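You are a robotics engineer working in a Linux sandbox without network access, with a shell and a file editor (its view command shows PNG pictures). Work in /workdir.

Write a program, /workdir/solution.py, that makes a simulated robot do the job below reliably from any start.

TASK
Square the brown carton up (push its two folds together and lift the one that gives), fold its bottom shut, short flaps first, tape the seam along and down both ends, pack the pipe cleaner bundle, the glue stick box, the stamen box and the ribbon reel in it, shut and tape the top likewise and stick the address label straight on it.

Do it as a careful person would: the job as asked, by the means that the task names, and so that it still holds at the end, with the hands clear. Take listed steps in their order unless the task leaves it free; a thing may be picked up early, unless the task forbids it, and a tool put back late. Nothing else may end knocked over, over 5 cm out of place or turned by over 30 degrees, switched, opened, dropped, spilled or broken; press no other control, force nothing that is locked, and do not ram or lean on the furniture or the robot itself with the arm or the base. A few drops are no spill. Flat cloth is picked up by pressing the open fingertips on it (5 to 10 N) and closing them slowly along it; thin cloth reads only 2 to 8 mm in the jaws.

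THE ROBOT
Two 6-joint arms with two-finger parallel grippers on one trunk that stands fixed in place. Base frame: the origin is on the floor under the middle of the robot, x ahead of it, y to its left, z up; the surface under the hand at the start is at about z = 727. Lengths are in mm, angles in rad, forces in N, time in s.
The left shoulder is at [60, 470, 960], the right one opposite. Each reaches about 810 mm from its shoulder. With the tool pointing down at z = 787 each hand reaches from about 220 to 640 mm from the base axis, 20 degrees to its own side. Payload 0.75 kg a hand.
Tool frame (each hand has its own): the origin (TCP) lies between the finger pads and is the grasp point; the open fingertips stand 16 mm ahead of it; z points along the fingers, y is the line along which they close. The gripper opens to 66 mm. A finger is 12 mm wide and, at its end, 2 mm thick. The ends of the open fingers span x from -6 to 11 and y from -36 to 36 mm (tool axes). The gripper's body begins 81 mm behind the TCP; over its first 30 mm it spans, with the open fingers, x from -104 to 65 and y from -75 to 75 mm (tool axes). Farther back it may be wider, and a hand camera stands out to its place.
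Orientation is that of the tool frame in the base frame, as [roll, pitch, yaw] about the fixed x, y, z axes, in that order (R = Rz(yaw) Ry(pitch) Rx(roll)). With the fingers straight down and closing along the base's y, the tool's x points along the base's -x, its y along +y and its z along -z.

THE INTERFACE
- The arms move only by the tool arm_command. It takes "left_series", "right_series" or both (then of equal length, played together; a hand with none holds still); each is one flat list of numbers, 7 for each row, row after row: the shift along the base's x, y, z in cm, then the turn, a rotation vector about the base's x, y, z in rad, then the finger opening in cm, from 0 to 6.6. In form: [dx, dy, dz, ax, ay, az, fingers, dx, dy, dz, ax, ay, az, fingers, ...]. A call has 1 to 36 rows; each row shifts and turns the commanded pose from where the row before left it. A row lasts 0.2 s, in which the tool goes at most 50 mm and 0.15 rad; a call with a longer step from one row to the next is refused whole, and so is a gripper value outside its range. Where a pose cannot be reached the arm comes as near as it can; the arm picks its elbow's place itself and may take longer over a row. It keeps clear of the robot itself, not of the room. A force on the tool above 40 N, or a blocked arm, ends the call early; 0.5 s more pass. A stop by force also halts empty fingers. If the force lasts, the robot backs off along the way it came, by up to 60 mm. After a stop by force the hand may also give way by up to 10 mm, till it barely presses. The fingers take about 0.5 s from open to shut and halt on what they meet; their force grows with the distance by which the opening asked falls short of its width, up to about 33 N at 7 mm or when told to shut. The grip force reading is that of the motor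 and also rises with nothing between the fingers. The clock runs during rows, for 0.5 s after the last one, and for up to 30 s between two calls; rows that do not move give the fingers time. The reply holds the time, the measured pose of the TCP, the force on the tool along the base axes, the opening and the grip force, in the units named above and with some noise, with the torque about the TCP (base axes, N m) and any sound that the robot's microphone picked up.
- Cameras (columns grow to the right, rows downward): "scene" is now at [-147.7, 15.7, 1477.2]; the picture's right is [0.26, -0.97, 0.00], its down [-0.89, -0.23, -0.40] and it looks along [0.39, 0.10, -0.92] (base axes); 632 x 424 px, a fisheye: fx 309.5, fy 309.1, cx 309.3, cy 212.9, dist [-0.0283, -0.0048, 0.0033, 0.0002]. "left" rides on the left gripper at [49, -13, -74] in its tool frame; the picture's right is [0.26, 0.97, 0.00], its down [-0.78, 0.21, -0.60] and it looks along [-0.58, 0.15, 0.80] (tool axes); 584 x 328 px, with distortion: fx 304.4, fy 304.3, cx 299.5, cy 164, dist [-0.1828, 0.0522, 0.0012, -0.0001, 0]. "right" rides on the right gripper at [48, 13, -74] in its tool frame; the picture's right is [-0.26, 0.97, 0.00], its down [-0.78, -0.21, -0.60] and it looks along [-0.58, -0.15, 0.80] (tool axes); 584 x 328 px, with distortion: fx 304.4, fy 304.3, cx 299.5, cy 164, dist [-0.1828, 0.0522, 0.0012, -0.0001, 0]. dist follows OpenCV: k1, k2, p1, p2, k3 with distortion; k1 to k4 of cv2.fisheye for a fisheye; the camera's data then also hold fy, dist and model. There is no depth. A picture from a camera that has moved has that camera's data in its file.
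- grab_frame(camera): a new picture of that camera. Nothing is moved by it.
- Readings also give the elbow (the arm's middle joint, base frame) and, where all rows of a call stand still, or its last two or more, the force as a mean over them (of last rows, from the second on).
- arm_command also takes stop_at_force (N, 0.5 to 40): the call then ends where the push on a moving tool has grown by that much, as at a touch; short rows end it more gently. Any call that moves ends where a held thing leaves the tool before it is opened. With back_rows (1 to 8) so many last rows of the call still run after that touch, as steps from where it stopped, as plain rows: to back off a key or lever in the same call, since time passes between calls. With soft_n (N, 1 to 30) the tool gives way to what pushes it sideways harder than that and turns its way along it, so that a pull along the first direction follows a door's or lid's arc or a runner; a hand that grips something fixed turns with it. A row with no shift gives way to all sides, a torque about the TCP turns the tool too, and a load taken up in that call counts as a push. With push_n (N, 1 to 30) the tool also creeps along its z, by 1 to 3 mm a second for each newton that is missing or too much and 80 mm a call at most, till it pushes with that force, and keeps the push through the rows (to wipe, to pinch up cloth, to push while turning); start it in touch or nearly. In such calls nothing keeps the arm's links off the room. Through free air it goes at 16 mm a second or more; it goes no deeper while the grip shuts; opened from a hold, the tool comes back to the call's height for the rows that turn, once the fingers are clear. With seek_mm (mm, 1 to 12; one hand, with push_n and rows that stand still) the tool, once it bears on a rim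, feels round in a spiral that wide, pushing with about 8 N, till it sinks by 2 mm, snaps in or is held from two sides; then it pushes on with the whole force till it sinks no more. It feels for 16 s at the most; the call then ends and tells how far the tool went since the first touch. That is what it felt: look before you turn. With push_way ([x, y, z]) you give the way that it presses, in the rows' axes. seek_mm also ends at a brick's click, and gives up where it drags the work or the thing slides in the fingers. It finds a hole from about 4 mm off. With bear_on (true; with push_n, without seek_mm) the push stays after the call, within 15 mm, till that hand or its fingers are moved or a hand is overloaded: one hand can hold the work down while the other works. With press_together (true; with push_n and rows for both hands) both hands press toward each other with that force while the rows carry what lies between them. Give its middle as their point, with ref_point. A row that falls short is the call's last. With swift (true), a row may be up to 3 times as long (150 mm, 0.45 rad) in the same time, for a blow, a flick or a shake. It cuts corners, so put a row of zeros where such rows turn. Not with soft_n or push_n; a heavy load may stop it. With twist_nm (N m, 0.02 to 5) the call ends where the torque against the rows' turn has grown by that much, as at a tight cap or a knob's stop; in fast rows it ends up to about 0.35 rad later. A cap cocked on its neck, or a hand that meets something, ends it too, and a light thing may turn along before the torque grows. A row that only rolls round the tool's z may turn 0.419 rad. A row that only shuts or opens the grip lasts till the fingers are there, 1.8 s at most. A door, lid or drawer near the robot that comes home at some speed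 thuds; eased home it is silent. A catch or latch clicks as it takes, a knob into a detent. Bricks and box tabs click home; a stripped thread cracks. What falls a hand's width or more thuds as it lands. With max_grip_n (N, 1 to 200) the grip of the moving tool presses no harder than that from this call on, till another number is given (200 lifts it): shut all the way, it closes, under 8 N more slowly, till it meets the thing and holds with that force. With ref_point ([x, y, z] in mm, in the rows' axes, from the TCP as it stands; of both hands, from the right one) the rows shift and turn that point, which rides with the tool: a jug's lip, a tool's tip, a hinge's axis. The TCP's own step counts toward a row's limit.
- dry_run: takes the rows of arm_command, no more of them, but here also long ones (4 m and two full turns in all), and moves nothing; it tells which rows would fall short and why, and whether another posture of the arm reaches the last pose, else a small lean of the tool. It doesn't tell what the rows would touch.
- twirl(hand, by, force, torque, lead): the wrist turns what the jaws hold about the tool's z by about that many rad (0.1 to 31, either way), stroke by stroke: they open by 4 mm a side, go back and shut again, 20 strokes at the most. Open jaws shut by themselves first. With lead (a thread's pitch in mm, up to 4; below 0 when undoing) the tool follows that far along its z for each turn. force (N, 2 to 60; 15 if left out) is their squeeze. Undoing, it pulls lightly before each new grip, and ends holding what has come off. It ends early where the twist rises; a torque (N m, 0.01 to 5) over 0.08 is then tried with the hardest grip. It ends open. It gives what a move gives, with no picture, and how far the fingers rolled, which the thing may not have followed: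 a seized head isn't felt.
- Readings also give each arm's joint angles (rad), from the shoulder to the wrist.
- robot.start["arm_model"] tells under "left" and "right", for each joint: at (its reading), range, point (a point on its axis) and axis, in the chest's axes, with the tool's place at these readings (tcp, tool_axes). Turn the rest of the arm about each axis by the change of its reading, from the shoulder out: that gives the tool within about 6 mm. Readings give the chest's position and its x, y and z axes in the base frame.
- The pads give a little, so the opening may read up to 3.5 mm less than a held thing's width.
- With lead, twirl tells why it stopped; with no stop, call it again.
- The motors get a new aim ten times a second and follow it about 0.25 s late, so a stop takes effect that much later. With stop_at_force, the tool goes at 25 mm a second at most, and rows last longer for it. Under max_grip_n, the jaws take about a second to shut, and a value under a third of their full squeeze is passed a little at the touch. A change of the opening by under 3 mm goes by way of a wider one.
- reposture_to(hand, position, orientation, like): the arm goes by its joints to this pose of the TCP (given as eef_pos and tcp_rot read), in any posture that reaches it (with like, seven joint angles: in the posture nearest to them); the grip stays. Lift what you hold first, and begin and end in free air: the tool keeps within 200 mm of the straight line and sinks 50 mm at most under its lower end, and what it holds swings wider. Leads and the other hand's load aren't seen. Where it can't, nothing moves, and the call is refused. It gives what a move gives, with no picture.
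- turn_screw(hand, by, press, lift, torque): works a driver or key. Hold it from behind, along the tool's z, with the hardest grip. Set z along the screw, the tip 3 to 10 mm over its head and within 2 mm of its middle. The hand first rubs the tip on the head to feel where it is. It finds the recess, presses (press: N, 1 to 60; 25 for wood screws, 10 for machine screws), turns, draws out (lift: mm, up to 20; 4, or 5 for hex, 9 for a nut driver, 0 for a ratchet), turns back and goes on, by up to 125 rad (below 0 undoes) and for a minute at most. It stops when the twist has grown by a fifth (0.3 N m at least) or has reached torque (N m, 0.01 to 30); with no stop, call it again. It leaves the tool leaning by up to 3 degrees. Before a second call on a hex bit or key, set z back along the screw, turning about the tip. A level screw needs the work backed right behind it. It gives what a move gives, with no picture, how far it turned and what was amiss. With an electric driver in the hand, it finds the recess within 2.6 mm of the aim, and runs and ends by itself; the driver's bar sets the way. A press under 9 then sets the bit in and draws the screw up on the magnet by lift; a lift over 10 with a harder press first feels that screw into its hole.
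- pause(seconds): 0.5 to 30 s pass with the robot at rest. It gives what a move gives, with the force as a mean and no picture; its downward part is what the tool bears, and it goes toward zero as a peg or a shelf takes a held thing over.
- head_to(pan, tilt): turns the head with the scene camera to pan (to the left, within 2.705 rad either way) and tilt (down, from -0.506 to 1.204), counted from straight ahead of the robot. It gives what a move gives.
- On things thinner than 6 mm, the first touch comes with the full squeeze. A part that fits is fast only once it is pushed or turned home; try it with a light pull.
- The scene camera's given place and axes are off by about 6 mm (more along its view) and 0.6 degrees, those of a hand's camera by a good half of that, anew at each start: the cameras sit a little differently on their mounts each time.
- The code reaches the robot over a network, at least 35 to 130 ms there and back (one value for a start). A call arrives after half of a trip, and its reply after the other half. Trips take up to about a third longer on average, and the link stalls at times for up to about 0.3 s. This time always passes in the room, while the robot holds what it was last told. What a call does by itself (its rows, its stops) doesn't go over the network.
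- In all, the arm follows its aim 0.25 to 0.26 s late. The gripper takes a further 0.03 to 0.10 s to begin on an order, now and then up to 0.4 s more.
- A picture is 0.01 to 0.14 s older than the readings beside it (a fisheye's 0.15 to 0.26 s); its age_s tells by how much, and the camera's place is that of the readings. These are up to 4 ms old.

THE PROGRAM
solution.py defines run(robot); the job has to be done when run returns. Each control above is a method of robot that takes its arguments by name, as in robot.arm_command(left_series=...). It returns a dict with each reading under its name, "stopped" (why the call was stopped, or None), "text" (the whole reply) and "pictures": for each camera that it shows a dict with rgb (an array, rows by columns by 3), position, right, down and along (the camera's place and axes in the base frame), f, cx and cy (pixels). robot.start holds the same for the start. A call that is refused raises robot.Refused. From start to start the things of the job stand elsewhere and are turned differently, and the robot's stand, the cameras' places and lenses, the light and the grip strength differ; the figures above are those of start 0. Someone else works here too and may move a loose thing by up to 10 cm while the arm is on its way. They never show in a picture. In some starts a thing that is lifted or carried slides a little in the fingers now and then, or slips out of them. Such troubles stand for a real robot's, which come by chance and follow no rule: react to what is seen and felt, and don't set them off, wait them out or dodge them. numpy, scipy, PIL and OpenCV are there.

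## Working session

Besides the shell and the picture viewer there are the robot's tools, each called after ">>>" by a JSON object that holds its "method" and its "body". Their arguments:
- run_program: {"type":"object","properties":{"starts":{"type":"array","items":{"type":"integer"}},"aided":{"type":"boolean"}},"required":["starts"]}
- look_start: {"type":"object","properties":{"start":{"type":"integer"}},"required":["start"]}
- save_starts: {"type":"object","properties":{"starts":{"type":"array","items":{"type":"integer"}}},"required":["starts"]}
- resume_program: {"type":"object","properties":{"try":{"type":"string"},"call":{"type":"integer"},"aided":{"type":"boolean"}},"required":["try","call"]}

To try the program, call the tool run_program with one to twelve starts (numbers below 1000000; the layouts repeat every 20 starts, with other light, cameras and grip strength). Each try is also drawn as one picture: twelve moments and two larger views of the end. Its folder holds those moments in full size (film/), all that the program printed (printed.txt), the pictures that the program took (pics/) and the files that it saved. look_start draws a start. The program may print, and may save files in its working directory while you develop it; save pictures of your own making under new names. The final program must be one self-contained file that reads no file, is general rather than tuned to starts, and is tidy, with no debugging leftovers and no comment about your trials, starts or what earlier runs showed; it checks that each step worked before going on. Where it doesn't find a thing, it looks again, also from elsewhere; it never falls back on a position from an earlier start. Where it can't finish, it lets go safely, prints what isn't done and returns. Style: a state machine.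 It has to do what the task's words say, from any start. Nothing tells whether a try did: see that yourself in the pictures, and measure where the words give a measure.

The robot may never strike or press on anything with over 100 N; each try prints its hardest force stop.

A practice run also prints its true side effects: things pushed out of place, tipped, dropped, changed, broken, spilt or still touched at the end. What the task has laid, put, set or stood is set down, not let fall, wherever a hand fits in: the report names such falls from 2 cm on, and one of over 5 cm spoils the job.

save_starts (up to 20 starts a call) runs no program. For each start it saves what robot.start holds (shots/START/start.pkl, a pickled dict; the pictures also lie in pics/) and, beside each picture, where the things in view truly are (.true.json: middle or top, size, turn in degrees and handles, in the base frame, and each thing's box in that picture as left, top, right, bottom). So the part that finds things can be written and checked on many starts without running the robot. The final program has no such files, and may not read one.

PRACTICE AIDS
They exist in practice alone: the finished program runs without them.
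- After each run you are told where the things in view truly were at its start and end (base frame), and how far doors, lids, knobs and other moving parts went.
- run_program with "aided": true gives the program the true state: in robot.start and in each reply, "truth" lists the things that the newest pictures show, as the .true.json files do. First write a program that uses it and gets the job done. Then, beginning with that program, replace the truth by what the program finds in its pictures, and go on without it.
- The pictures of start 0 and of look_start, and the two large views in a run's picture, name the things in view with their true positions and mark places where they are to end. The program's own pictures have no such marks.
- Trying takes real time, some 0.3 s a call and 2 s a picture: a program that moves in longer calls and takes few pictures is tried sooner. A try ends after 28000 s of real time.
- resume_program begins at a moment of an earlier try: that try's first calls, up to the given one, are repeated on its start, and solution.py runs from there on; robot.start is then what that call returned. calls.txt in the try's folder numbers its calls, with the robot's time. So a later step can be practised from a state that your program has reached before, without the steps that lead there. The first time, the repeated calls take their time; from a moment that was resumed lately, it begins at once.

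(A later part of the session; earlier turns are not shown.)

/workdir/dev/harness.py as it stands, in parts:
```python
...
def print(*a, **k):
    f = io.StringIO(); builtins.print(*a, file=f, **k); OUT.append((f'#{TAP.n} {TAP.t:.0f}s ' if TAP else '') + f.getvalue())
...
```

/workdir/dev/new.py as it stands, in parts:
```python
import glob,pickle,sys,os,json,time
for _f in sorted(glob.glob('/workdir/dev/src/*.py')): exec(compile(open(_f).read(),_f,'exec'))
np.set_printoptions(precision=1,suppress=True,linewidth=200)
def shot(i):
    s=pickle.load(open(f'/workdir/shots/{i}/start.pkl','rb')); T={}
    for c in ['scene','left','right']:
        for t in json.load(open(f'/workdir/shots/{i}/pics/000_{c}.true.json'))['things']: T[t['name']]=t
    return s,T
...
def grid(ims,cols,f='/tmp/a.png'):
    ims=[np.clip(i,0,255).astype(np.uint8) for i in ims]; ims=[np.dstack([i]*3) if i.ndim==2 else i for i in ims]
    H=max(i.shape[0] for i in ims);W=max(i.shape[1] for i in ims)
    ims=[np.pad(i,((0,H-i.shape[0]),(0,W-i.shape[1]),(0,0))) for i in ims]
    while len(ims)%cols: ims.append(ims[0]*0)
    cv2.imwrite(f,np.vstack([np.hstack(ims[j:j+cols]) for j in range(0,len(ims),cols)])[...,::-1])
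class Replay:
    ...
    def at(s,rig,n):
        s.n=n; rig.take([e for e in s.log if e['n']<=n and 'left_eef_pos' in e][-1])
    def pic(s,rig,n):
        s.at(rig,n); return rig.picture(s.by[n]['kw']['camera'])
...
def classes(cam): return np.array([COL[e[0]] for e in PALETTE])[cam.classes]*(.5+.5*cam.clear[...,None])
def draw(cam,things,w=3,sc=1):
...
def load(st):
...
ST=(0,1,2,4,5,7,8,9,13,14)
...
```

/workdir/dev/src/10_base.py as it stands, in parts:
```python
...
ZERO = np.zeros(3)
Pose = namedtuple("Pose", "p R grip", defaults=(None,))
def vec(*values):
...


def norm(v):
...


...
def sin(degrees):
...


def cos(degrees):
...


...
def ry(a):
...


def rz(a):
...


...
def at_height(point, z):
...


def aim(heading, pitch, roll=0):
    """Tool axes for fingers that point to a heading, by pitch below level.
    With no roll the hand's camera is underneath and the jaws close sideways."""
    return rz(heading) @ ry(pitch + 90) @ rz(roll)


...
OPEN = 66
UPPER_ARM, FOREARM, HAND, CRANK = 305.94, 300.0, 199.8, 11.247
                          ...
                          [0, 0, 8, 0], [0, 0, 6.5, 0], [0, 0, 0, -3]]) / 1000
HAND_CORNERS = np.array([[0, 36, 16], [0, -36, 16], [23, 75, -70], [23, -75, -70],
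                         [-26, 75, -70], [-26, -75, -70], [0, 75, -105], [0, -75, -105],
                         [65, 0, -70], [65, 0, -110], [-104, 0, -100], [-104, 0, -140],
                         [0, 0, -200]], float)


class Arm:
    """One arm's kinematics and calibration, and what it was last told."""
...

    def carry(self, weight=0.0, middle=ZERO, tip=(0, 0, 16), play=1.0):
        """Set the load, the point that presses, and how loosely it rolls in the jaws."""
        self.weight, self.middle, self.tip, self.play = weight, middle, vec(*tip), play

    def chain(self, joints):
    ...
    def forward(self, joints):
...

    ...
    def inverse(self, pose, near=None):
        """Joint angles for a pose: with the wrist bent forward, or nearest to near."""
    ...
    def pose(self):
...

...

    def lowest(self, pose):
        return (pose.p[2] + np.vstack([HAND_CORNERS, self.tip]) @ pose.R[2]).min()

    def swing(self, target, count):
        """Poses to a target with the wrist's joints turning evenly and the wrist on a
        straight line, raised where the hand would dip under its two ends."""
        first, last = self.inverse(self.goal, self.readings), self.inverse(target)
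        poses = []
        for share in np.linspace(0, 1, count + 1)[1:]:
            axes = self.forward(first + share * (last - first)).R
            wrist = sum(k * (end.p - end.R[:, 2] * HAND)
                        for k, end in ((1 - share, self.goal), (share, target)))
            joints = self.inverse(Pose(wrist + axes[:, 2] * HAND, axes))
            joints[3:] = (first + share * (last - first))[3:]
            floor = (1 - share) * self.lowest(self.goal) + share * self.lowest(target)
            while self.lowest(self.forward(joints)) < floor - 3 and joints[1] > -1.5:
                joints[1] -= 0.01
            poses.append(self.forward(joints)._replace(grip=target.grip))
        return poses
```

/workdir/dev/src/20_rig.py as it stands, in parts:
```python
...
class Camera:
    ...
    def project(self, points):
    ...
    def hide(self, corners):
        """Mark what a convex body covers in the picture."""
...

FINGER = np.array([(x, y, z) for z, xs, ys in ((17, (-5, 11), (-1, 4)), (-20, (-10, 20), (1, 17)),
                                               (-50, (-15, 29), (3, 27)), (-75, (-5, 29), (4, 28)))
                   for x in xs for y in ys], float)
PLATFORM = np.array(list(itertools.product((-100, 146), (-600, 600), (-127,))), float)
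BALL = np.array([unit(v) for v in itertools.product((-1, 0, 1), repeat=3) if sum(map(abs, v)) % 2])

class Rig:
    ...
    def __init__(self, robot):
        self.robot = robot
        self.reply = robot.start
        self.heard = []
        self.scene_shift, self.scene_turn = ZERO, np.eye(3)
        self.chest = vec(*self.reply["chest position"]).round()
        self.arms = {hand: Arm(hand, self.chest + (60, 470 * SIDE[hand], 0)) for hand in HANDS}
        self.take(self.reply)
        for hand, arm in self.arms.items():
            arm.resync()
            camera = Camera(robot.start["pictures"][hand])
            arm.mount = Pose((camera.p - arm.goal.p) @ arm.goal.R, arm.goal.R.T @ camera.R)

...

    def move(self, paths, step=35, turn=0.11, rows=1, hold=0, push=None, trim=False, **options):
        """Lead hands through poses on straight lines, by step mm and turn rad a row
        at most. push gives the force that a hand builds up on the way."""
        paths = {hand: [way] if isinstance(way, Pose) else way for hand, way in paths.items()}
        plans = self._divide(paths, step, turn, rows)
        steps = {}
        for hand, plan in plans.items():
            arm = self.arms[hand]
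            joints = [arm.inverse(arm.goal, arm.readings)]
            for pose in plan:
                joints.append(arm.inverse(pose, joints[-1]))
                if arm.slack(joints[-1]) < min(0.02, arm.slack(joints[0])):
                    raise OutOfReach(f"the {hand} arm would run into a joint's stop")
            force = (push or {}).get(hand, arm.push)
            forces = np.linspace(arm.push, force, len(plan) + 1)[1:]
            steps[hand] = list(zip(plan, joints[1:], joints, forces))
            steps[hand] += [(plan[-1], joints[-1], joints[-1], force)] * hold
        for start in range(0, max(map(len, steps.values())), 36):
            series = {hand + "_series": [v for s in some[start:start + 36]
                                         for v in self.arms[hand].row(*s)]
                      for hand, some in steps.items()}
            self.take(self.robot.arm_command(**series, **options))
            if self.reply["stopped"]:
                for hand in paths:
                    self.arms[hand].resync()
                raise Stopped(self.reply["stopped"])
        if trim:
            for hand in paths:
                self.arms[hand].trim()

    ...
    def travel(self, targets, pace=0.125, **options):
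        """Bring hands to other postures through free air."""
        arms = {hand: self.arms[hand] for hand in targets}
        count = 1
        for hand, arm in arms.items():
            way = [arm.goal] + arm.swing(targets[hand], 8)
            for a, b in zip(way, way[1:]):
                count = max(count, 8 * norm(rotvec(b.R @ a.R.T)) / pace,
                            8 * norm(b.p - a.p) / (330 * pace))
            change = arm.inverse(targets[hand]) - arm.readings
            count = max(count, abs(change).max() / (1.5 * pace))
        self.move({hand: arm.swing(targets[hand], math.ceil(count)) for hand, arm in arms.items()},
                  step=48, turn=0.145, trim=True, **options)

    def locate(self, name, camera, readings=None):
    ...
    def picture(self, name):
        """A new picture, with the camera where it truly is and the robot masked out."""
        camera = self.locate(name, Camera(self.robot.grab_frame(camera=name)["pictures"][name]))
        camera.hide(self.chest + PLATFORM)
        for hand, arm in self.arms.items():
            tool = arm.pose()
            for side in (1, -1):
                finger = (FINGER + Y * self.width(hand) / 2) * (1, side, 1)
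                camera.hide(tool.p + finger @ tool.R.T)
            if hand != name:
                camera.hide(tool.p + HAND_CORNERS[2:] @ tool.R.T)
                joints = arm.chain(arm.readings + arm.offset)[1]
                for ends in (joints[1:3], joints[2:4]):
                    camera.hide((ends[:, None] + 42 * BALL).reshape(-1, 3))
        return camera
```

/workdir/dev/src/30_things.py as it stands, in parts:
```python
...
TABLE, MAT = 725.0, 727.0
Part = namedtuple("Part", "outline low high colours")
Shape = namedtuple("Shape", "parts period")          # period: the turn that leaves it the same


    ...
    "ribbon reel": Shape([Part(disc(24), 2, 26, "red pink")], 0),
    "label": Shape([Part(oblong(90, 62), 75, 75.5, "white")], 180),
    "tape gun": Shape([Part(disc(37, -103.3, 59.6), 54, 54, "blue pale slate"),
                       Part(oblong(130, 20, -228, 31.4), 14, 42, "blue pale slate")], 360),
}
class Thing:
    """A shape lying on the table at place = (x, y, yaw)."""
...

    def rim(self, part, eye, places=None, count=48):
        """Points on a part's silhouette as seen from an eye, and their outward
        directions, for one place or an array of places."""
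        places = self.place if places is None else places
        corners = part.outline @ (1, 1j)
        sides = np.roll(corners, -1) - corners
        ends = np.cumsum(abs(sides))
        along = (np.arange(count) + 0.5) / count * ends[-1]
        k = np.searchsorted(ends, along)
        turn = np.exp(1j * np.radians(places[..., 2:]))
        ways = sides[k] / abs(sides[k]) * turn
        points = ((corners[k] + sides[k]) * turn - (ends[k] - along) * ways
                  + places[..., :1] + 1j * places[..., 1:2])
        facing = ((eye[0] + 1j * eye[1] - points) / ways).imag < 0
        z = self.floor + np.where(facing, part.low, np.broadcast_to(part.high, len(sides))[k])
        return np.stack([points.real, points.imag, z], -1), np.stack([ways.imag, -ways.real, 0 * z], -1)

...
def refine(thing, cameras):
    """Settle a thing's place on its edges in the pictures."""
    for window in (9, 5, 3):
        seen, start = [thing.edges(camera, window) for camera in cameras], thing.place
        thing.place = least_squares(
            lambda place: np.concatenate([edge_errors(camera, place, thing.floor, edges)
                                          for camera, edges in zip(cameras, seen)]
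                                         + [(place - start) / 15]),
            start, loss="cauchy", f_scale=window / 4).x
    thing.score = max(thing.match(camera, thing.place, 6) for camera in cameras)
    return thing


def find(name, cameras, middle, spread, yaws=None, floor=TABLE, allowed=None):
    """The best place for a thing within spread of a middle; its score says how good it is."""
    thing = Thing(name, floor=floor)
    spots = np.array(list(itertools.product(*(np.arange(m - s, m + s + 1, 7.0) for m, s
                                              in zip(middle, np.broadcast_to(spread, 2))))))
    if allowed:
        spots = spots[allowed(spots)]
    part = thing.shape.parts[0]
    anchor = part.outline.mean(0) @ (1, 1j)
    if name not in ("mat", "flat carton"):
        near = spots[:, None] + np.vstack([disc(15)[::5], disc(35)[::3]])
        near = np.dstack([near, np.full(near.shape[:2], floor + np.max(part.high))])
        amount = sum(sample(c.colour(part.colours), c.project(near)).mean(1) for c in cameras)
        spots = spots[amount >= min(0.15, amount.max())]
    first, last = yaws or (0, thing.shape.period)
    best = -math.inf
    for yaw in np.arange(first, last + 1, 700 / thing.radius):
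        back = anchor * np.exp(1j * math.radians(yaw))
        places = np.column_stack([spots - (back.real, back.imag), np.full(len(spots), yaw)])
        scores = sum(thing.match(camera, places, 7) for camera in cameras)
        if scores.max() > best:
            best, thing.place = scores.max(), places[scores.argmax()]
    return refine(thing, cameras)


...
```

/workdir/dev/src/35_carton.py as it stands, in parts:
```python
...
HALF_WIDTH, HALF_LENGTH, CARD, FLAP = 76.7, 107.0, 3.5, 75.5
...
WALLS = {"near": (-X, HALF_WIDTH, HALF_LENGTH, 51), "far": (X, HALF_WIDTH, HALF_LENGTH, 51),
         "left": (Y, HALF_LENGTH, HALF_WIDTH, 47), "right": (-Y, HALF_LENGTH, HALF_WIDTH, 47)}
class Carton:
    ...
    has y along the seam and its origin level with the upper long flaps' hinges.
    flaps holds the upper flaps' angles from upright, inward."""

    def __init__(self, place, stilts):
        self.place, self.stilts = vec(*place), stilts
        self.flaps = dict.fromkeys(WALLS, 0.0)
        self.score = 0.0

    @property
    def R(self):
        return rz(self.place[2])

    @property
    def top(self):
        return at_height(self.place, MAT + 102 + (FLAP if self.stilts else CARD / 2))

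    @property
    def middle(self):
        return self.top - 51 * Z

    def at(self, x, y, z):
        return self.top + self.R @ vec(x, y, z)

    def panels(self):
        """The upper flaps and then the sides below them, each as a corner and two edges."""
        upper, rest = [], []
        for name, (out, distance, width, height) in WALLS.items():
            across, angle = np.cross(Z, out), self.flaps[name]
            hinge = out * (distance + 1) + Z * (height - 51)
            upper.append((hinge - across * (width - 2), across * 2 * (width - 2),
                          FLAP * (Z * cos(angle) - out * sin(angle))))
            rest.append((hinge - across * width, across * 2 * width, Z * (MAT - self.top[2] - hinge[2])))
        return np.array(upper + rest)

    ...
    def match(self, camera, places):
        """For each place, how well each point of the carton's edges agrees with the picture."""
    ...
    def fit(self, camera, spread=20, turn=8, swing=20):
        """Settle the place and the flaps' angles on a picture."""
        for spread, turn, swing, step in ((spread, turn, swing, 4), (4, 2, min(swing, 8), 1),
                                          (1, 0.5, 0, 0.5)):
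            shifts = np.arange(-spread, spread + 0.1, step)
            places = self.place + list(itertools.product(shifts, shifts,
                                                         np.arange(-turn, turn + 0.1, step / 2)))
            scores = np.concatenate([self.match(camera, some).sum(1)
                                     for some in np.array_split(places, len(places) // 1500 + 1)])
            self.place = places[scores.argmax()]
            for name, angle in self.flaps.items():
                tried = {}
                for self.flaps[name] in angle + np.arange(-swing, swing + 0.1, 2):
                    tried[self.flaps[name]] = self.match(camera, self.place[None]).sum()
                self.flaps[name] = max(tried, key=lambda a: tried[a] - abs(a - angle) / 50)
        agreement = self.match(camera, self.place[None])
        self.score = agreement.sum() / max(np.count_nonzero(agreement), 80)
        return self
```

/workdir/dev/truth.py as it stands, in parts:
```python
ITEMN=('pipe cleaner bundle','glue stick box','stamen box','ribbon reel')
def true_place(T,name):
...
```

```bash
cd /workdir/dev
python3 - <<'E'
import re
def sub(f,a,b,n=1):
    s=open(f).read(); assert a in s,(f,a); open(f,'w').write(s.replace(a,b,n))
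f='src/10_base.py'
sub(f,'''def aim(heading''','''def lattice(*ranges):
    return np.array(list(itertools.product(*ranges)), float)


def aim(heading''')
sub(f,'''HAND_CORNERS = np.array([[0, 36, 16], [0, -36, 16], [23, 75, -70], [23, -75, -70],
                         [-26, 75, -70], [-26, -75, -70], [0, 75, -105], [0, -75, -105],
                         [65, 0, -70], [65, 0, -110], [-104, 0, -100], [-104, 0, -140],
                         [0, 0, -200]], float)
''','''HAND_BODY = np.vstack([lattice((-26, 23), range(-75, 76, 30), (-70, -105)),
                       lattice((65,), (-22, 22), (-72, -110)),
                       lattice((-101,), (-21, 21), (-96,)), lattice((-111,), (-21, 21), (-117, -135)),
                       lattice((-25, 25), (-28, 28), (-200,))])
FINGER = np.vstack([lattice((-5, 11), (-1, 4), (17,)), lattice((-10, 20), (1, 17), (-20,)),
                    lattice((-15, 29), (3, 27), (-50,)), lattice((-5, 29), (4, 28), (-75,))])
NOTHING = np.zeros((0, 3))


def hand_points(pose, cargo=NOTHING):
    """Points on the outside of a hand, and of what it holds."""
    finger = FINGER + Y * (OPEN if pose.grip is None else pose.grip) / 2
    finger = np.linspace(finger[:-4], finger[4:], 4).reshape(-1, 3)
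    return pose.p + np.vstack([finger, finger * (1, -1, 1), HAND_BODY, cargo]) @ pose.R.T
''')
sub(f,'''    def carry(self, weight=0.0, middle=ZERO, tip=(0, 0, 16), play=1.0):
        """Set the load, the point that presses, and how loosely it rolls in the jaws."""
        self.weight, self.middle, self.tip, self.play = weight, middle, vec(*tip), play
''','''    def carry(self, cargo=NOTHING, weight=0.0, middle=ZERO, tip=(0, 0, 16), play=1.0):
        """Set the load: its outline, weight and middle, the point of it that presses,
        and how loosely it rolls in the jaws."""
        self.cargo, self.weight, self.middle = cargo, weight, middle
        self.tip, self.play = vec(*tip), play
''')
s=open(f).read(); i=s.index('    def lowest(self')
s=s[:i]+'''    def lowest(self, pose):
        return hand_points(pose, self.cargo)[:, 2].min()

    def swing(self, start, target, count):
        """Poses to a target with the wrist's joints turning evenly and the wrist on a
        straight line, raised where the hand would dip under its two ends."""
        first, last = self.inverse(start, self.readings), self.inverse(target)
        poses = []
        for share in np.linspace(0, 1, count + 1)[1:]:
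            ends = ((1 - share, start), (share, target))
            axes = self.forward(first + share * (last - first)).R
            wrist = sum(k * (end.p - end.R[:, 2] * HAND) for k, end in ends)
            joints = self.inverse(Pose(wrist + axes[:, 2] * HAND, axes))
            joints[3:] = (first + share * (last - first))[3:]
            floor = sum(k * self.lowest(end) for k, end in ends) - 3
            while (self.lowest(pose := self.forward(joints)._replace(grip=target.grip)) < floor
                   and joints[1] > -1.5):
                joints[1] -= 0.01
            poses.append(pose)
        return poses
'''
open(f,'w').write(s)
f='src/20_rig.py'
sub(f,'''FINGER = np.array([(x, y, z) for z, xs, ys in ((17, (-5, 11), (-1, 4)), (-20, (-10, 20), (1, 17)),
                                               (-50, (-15, 29), (3, 27)), (-75, (-5, 29), (4, 28)))
                   for x in xs for y in ys], float)
PLATFORM = np.array(list(itertools.product((-100, 146), (-600, 600), (-127,))), float)
''','''PLATFORM = lattice((-100, 176), (-610, 610), (-190, -132))        # from the chest
''')
sub(f,'HAND_CORNERS[2:]','HAND_BODY')
sub(f,'arm.swing(targets[hand], 8)','arm.swing(arm.goal, targets[hand], 8)')
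sub(f,'''        self.move({hand: arm.swing(targets[hand], math.ceil(count)) for hand, arm in arms.items()},
                  step=48, turn=0.145, trim=True, **options)
''','''        self.move({hand: arm.swing(arm.goal, targets[hand], math.ceil(count))
                   for hand, arm in arms.items()}, step=48, turn=0.145, trim=True, **options)

    def settle(self, targets, within=0.7, step=10):
        """Move through free air, and again till the hands are at the right height."""
        for _ in range(4):
            self.move(targets, step=step, trim=True)
            if all(abs(self.miss(hand)[2]) < within for hand in targets):
                return
''')
sub(f,'''    def move(self, paths''','''    def miss(self, hand):
        """From where a hand's tip was sent to where it is."""
        arm = self.arms[hand]
        now = arm.pose()
        return now.p - arm.goal.p + (now.R - arm.goal.R) @ arm.tip

    def move(self, paths''')
f='src/30_things.py'
s=open(f).read()
s=s.replace('''Shape = namedtuple("Shape", "parts period")          # period: the turn that leaves it the same
''','''# period is the turn that leaves a shape the same. bulk lists the room that it takes, as
# (x, y, length, width, height), where that is more than its first part.
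Shape = namedtuple("Shape", "parts period bulk", defaults=(None,))
Block = namedtuple("Block", "place half top")


def gap(points, blocks):
    """The least distance from the points to the blocks; below zero inside one."""
    least = math.inf
    for place, half, top in blocks:
        local = (points - at_height(place, top)) @ rz(place[2])
        beyond = np.column_stack([abs(local[:, :2]) - half, local[:, 2]])
        least = min(least, (np.linalg.norm(np.maximum(beyond, 0), axis=1)
                            + np.minimum(beyond.max(1), 0)).min())
    return least
''')
s=s.replace('''75, 75.5, "white")], 180),''','''75, 75.5, "white")], 180, [(27, 0, 144, 120, 77)]),''')
s=s.replace('''14, 42, "blue pale slate")], 360),''','''14, 42, "blue pale slate")], 360,
                      [(-103, 56, 110, 118, 55), (-20, 15, 66, 60, 56), (-226, 32, 136, 24, 47)]),''')
s=s.replace('''    def rim(self''','''    @property
    def size(self):
        part = self.shape.parts[0]
        return vec(*np.ptp(part.outline, axis=0), np.max(part.high))

    def blocks(self):
        return [Block(at_height(self.p + rz(self.yaw) @ (x, y, 0), self.yaw),
                      (length / 2, width / 2), self.floor + height)
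                for x, y, length, width, height in self.shape.bulk or [(0, 0, *self.size)]]

    def footprint(self, margin=0):
        points, out = self.rim(self.shape.parts[0], self.p, count=32)
        return (points + margin * out) * (1, 1, 0) + Z * self.floor

    def rim(self''')
s=s.replace('''    spots = np.array(list(itertools.product(*(np.arange(m - s, m + s + 1, 7.0) for m, s
                                              in zip(middle, np.broadcast_to(spread, 2))))))
''','''    spots = lattice(*(np.arange(m - s, m + s + 1, 7) for m, s in zip(middle, np.broadcast_to(spread, 2))))
''')
open(f,'w').write(s)
f='src/35_carton.py'
sub(f,'''    def panels(self):''','''    def on_flap(self, name, angle, radius, off=0, y=0):
        """The point at a radius from a flap's hinge and off mm outside it, at an angle."""
        out, distance, _, height = WALLS[name]
        return self.at(*out * (distance - radius * sin(angle) + off * cos(angle)) + Y * y
                       + Z * (height - 51 + radius * cos(angle) + off * sin(angle)))

    def blocks(self):
        spread = FLAP * sin(max(0, -min(self.flaps.values())))
        rise = FLAP * max(map(cos, self.flaps.values()))
        return [Block(self.place, (HALF_WIDTH + CARD + spread, HALF_LENGTH + CARD),
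                      self.top[2] + CARD + rise)]

    def panels(self):''')
sub(f,'''            places = self.place + list(itertools.product(shifts, shifts,
                                                         np.arange(-turn, turn + 0.1, step / 2)))
''','''            places = self.place + lattice(shifts, shifts, np.arange(-turn, turn + 0.1, step / 2))
''')
open(f,'a').write('''

class Tube(Carton):
    """The squared carton while it still lies on its side, open toward the robot."""

    def __init__(self, place):
        super().__init__(place, False)
        self.flaps = {}

    @property
    def top(self):
        return at_height(self.place, MAT + CARD + HALF_WIDTH)

    middle = top

    def blocks(self):
        return [Block(self.place, (51 + FLAP, HALF_LENGTH + CARD), MAT + 2 * (CARD + HALF_WIDTH))]

    def panels(self):
        halves = [(out * (distance + 1) - np.cross(Z, out) * width, np.cross(Z, out) * 2 * width,
                   Z * end * (height + FLAP))
                  for out, distance, width, height in WALLS.values() for end in (1, -1)]
        return np.array(halves) @ ry(90)
''')
E
cat > t1.py <<'E'
exec(open('/workdir/dev/new.py').read())
# true against best false scores, scene camera alone
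for st in ST:
    r,rig,th=load(st); cam=[r.pic(rig,r.frames[0][0])]; o=[]
    for n in ITEMN+('label','tape gun'):
        tp=true_place(r.T,n); c=Thing(n,tp).footprint().mean(0)[:2]; yaws=(-45,45) if n=='label' else None
        a=find(n,cam,c,30,yaws); reg=((420,-150),(230,550))
        b=find(n,cam,*reg,yaws,allowed=lambda s:np.linalg.norm(s-c,axis=1)>75)
        o.append(f'{n[:4]} {a.score:.2f}/{b.score:.2f}{b.place[:2].round().astype(int) if b.score>.3 else ""}')
    print(st,*o)
E
python3 t1.py
```

```text
0 pipe 0.83/0.15 glue -0.29/0.10 stam 0.41/-0.04 ribb 0.98/0.22 labe 0.79/0.21 tape 0.76/0.37[360 243]
1 pipe 0.85/-0.03 glue 0.84/-0.34 stam 0.59/-0.29 ribb 0.95/0.27 labe 0.61/0.06 tape 0.54/0.36[ 363 -186]
2 pipe 0.71/0.12 glue 0.00/0.24 stam -0.28/0.00 ribb 0.46/-0.31 labe 0.72/0.12 tape 0.78/0.34[359 247]
4 pipe 0.96/-0.11 glue 0.04/-0.75 stam 1.00/-0.00 ribb 0.97/0.16 labe 0.36/-0.34 tape 0.85/0.21
5 pipe 0.78/0.15 glue 0.47/-0.22 stam 0.60/0.00 ribb 0.96/0.51[279 125] labe 0.68/0.13 tape 0.78/0.41[401 247]
7 pipe 0.74/0.13 glue 0.61/-0.18 stam 0.33/-0.02 ribb 0.81/0.29 labe 0.63/0.37[ 610 -134] tape 0.49/0.23
8 pipe 0.96/-0.04 glue 0.23/-0.19 stam 1.00/-0.01 ribb 0.98/0.28 labe 0.43/0.29 tape 0.78/0.39[ 279 -440]
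9 pipe 0.88/0.21 glue 0.42/0.23 stam -0.25/-0.06 ribb 0.96/-0.35 labe 0.57/-0.04 tape 0.78/0.17
13 pipe 0.97/0.11 glue 0.60/0.02 stam 1.00/-0.05 ribb 0.89/0.35[324 142] labe 0.27/-0.00 tape 0.49/0.43[219 -38]
14 pipe 0.95/0.11 glue 0.80/-0.17 stam 0.55/-0.52 ribb 0.93/0.39[274  92] labe 0.74/0.15 tape 0.52/0.30[ 580 -228]
```

```bash
cd /workdir/dev; cat > t2.py <<'E'
exec(open('/workdir/dev/new.py').read())
ims=[]
for st,n in ((4,'glue stick box'),(8,'glue stick box'),(9,'stamen box'),(7,'stamen box'),(4,'label'),(13,'label')):
    r,rig,th=load(st); cam=r.pic(rig,r.frames[0][0]); t=Thing(n,true_place(r.T,n)); u=cam.project(t.p+Z*t.size[2]).astype(int)-22
    a=draw(cam,[t],sc=5)[u[1]*5:u[1]*5+220,u[0]*5:u[0]*5+220]; b=cv2.resize(classes(cam)[u[1]:u[1]+44,u[0]:u[0]+44].astype(np.float32),None,fx=5,fy=5,interpolation=0)
    ims.append(np.vstack([a,b]))
grid(ims,6)
E
python3 t2.py
```

```text
(no output)
```

View /tmp/a.png

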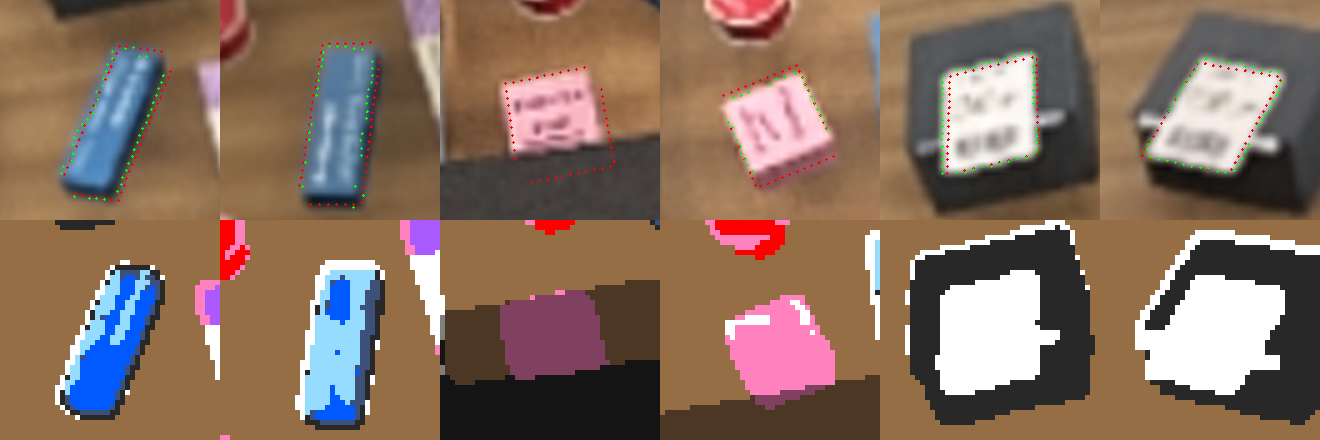

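```bash
cd /workdir/dev; cat > ed.py <<'E'
import glob
def sub(a,b,n=1):
    fs=[f for f in sorted(glob.glob('/workdir/dev/src/*.py')) if a in open(f).read()]
    assert len(fs)==1,(fs,a); s=open(fs[0]).read(); assert n!=1 or s.count(a)==1,('many',a); open(fs[0],'w').write(s.replace(a,b))
def between(a,b,new):
    "replace from a up to (not including) b"
    fs=[f for f in sorted(glob.glob('/workdir/dev/src/*.py')) if a in open(f).read()]
    assert len(fs)==1,(fs,a); s=open(fs[0]).read(); assert s.count(a)==1,('many',a); i=s.index(a); j=s.index(b,i+1) if b else len(s); open(fs[0],'w').write(s[:i]+new+s[j:])
E
python3 - <<'E'
from ed import *
sub('PLATFORM = lattice((-100, 176), (-610, 610), (-190, -132))        # from the chest','PLATFORM = lattice((-100, 176), (-610, 610), (770, 828))          # the slab that the arms stand on')
sub('''        camera.hide(self.chest + PLATFORM)
''','''        for y in np.linspace(-0.9, 0.9, 10):
            camera.hide(PLATFORM * (1, 0.1, 1) + Y * y * PLATFORM[-1, 1])
''')
sub('thing.match(camera, thing.place, 6) for','thing.match(camera, thing.place, 9) for')
sub('''        self.chest = vec(*self.reply["chest position"]).round()
        self.arms = {hand: Arm(hand, self.chest''','''        chest = vec(*self.reply["chest position"]).round()
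        self.arms = {hand: Arm(hand, chest''')
E
python3 t1.py; python3 - <<'E'
exec(open('/workdir/dev/new.py').read())
print(set(tuple(np.round(shot(i)[0]['chest position'])) for i in range(20)))
for st in ST:
    r=Replay(f'033_start{st}'); print(st,true_place(r.T,'mat'),true_place(r.T,'tape gun'))
for n,t in r.T.items():
    if 'carton' not in n: print(n,t.get('centre',t.get('top')),t.get('size'),t.get('yaw'))
E
```

```text
0 pipe 1.00/0.24 glue 0.50/0.03 stam 0.75/-0.05 ribb 1.00/0.74[261 132] labe 0.86/0.39[ 563 -440] tape 0.89/0.47[360 243]
1 pipe 0.96/0.01 glue 0.82/-0.09 stam 0.87/-0.02 ribb 1.00/0.88[305  30] labe 0.88/0.14 tape 0.58/0.53[ 363 -186]
2 pipe 0.89/0.26 glue 0.41/-0.46 stam 0.58/0.00 ribb 1.00/0.58[ 238 -131] labe 0.84/0.28 tape 0.89/0.45[152 -39]
4 pipe 1.00/-0.17 glue 0.53/-0.13 stam 1.00/-0.01 ribb 1.00/0.60[323 287] labe 0.79/-0.35 tape 0.96/0.38[599 148]
5 pipe 0.97/0.19 glue 0.63/-0.08 stam 1.00/-0.65 ribb 1.00/0.84[277 125] labe 0.83/0.43[ 609 -426] tape 0.90/0.46[242 109]
7 pipe 0.89/0.24 glue 0.62/0.09 stam 0.81/0.01 ribb 0.95/0.86[286  64] labe 0.79/0.36[ 610 -134] tape 0.60/0.41[548 -45]
8 pipe 1.00/0.00 glue 0.81/-0.07 stam 0.98/0.00 ribb 1.00/0.67[335 237] labe 0.72/0.30[647 -52] tape 0.96/0.57[ 280 -440]
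9 pipe 1.00/-0.13 glue 0.90/-0.04 stam 0.56/-0.03 ribb 1.00/0.60[236 136] labe 0.81/0.34[ 601 -454] tape 0.91/0.48[507   6]
13 pipe 1.00/0.00 glue 0.71/0.02 stam 1.00/-0.01 ribb 0.98/0.87[324 142] labe 0.70/0.01 tape 0.66/0.66[219 -38]
14 pipe 1.00/-0.02 glue 0.94/-0.04 stam 0.99/-0.06 ribb 1.00/0.90[271  92] labe 0.89/0.30 tape 0.62/0.52[ 580 -228]
{(np.float64(-0.0), np.float64(0.0), np.float64(960.0))}
0 [ 353. -280.    0.] [ 531.5 -645.     6. ]
1 [ 453. -330.    0.] [ 617.6 -678.    13. ]
2 [ 353. -280.    0.] [ 529.1 -629.3    9. ]
4 [ 453. -130.    0.] [ 577.9 -487.2   11. ]
5 [ 403. -280.    0.] [ 528.6 -640.9    8. ]
7 [ 403. -330.    0.] [ 598.3 -676.6   12. ]
8 [ 453. -180.    0.] [ 609.5 -535.8   10. ]
9 [ 353. -280.    0.] [ 509.5 -635.8   10. ]
13 [ 453. -280.    0.] [ 616.6 -637.9    8. ]
14 [ 403. -330.    0.] [ 604.3 -673.6   12. ]
pipe cleaner bundle [394.0, -78.0, 739.0] [138.0, 37.0, 25.0] -151.0
glue stick box [341.0, 17.0, 734.0] [105.0, 34.0, 18.0] -175.0
stamen box [272.0, 90.0, 739.0] [48.0, 48.0, 28.0] 11.0
ribbon reel [442.0, 15.0, 737.0] [50.0, 50.0, 25.0] -94.0
address label [554.0, 23.0, 800.0] [62.0, 90.0, 0.0] -114.0
label feeder [589.0, 8.0, 762.0] [120.0, 118.0, 75.0] -114.0
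hamper tray [366.0, 290.0, 740.0] [300.0, 252.0, 30.0] -90.0
blue tape gun [456.0, -654.0, 754.0] [307.0, 125.0, 58.0] 12.0
blue face cloth [589.0, 332.0, 740.0] None None
```

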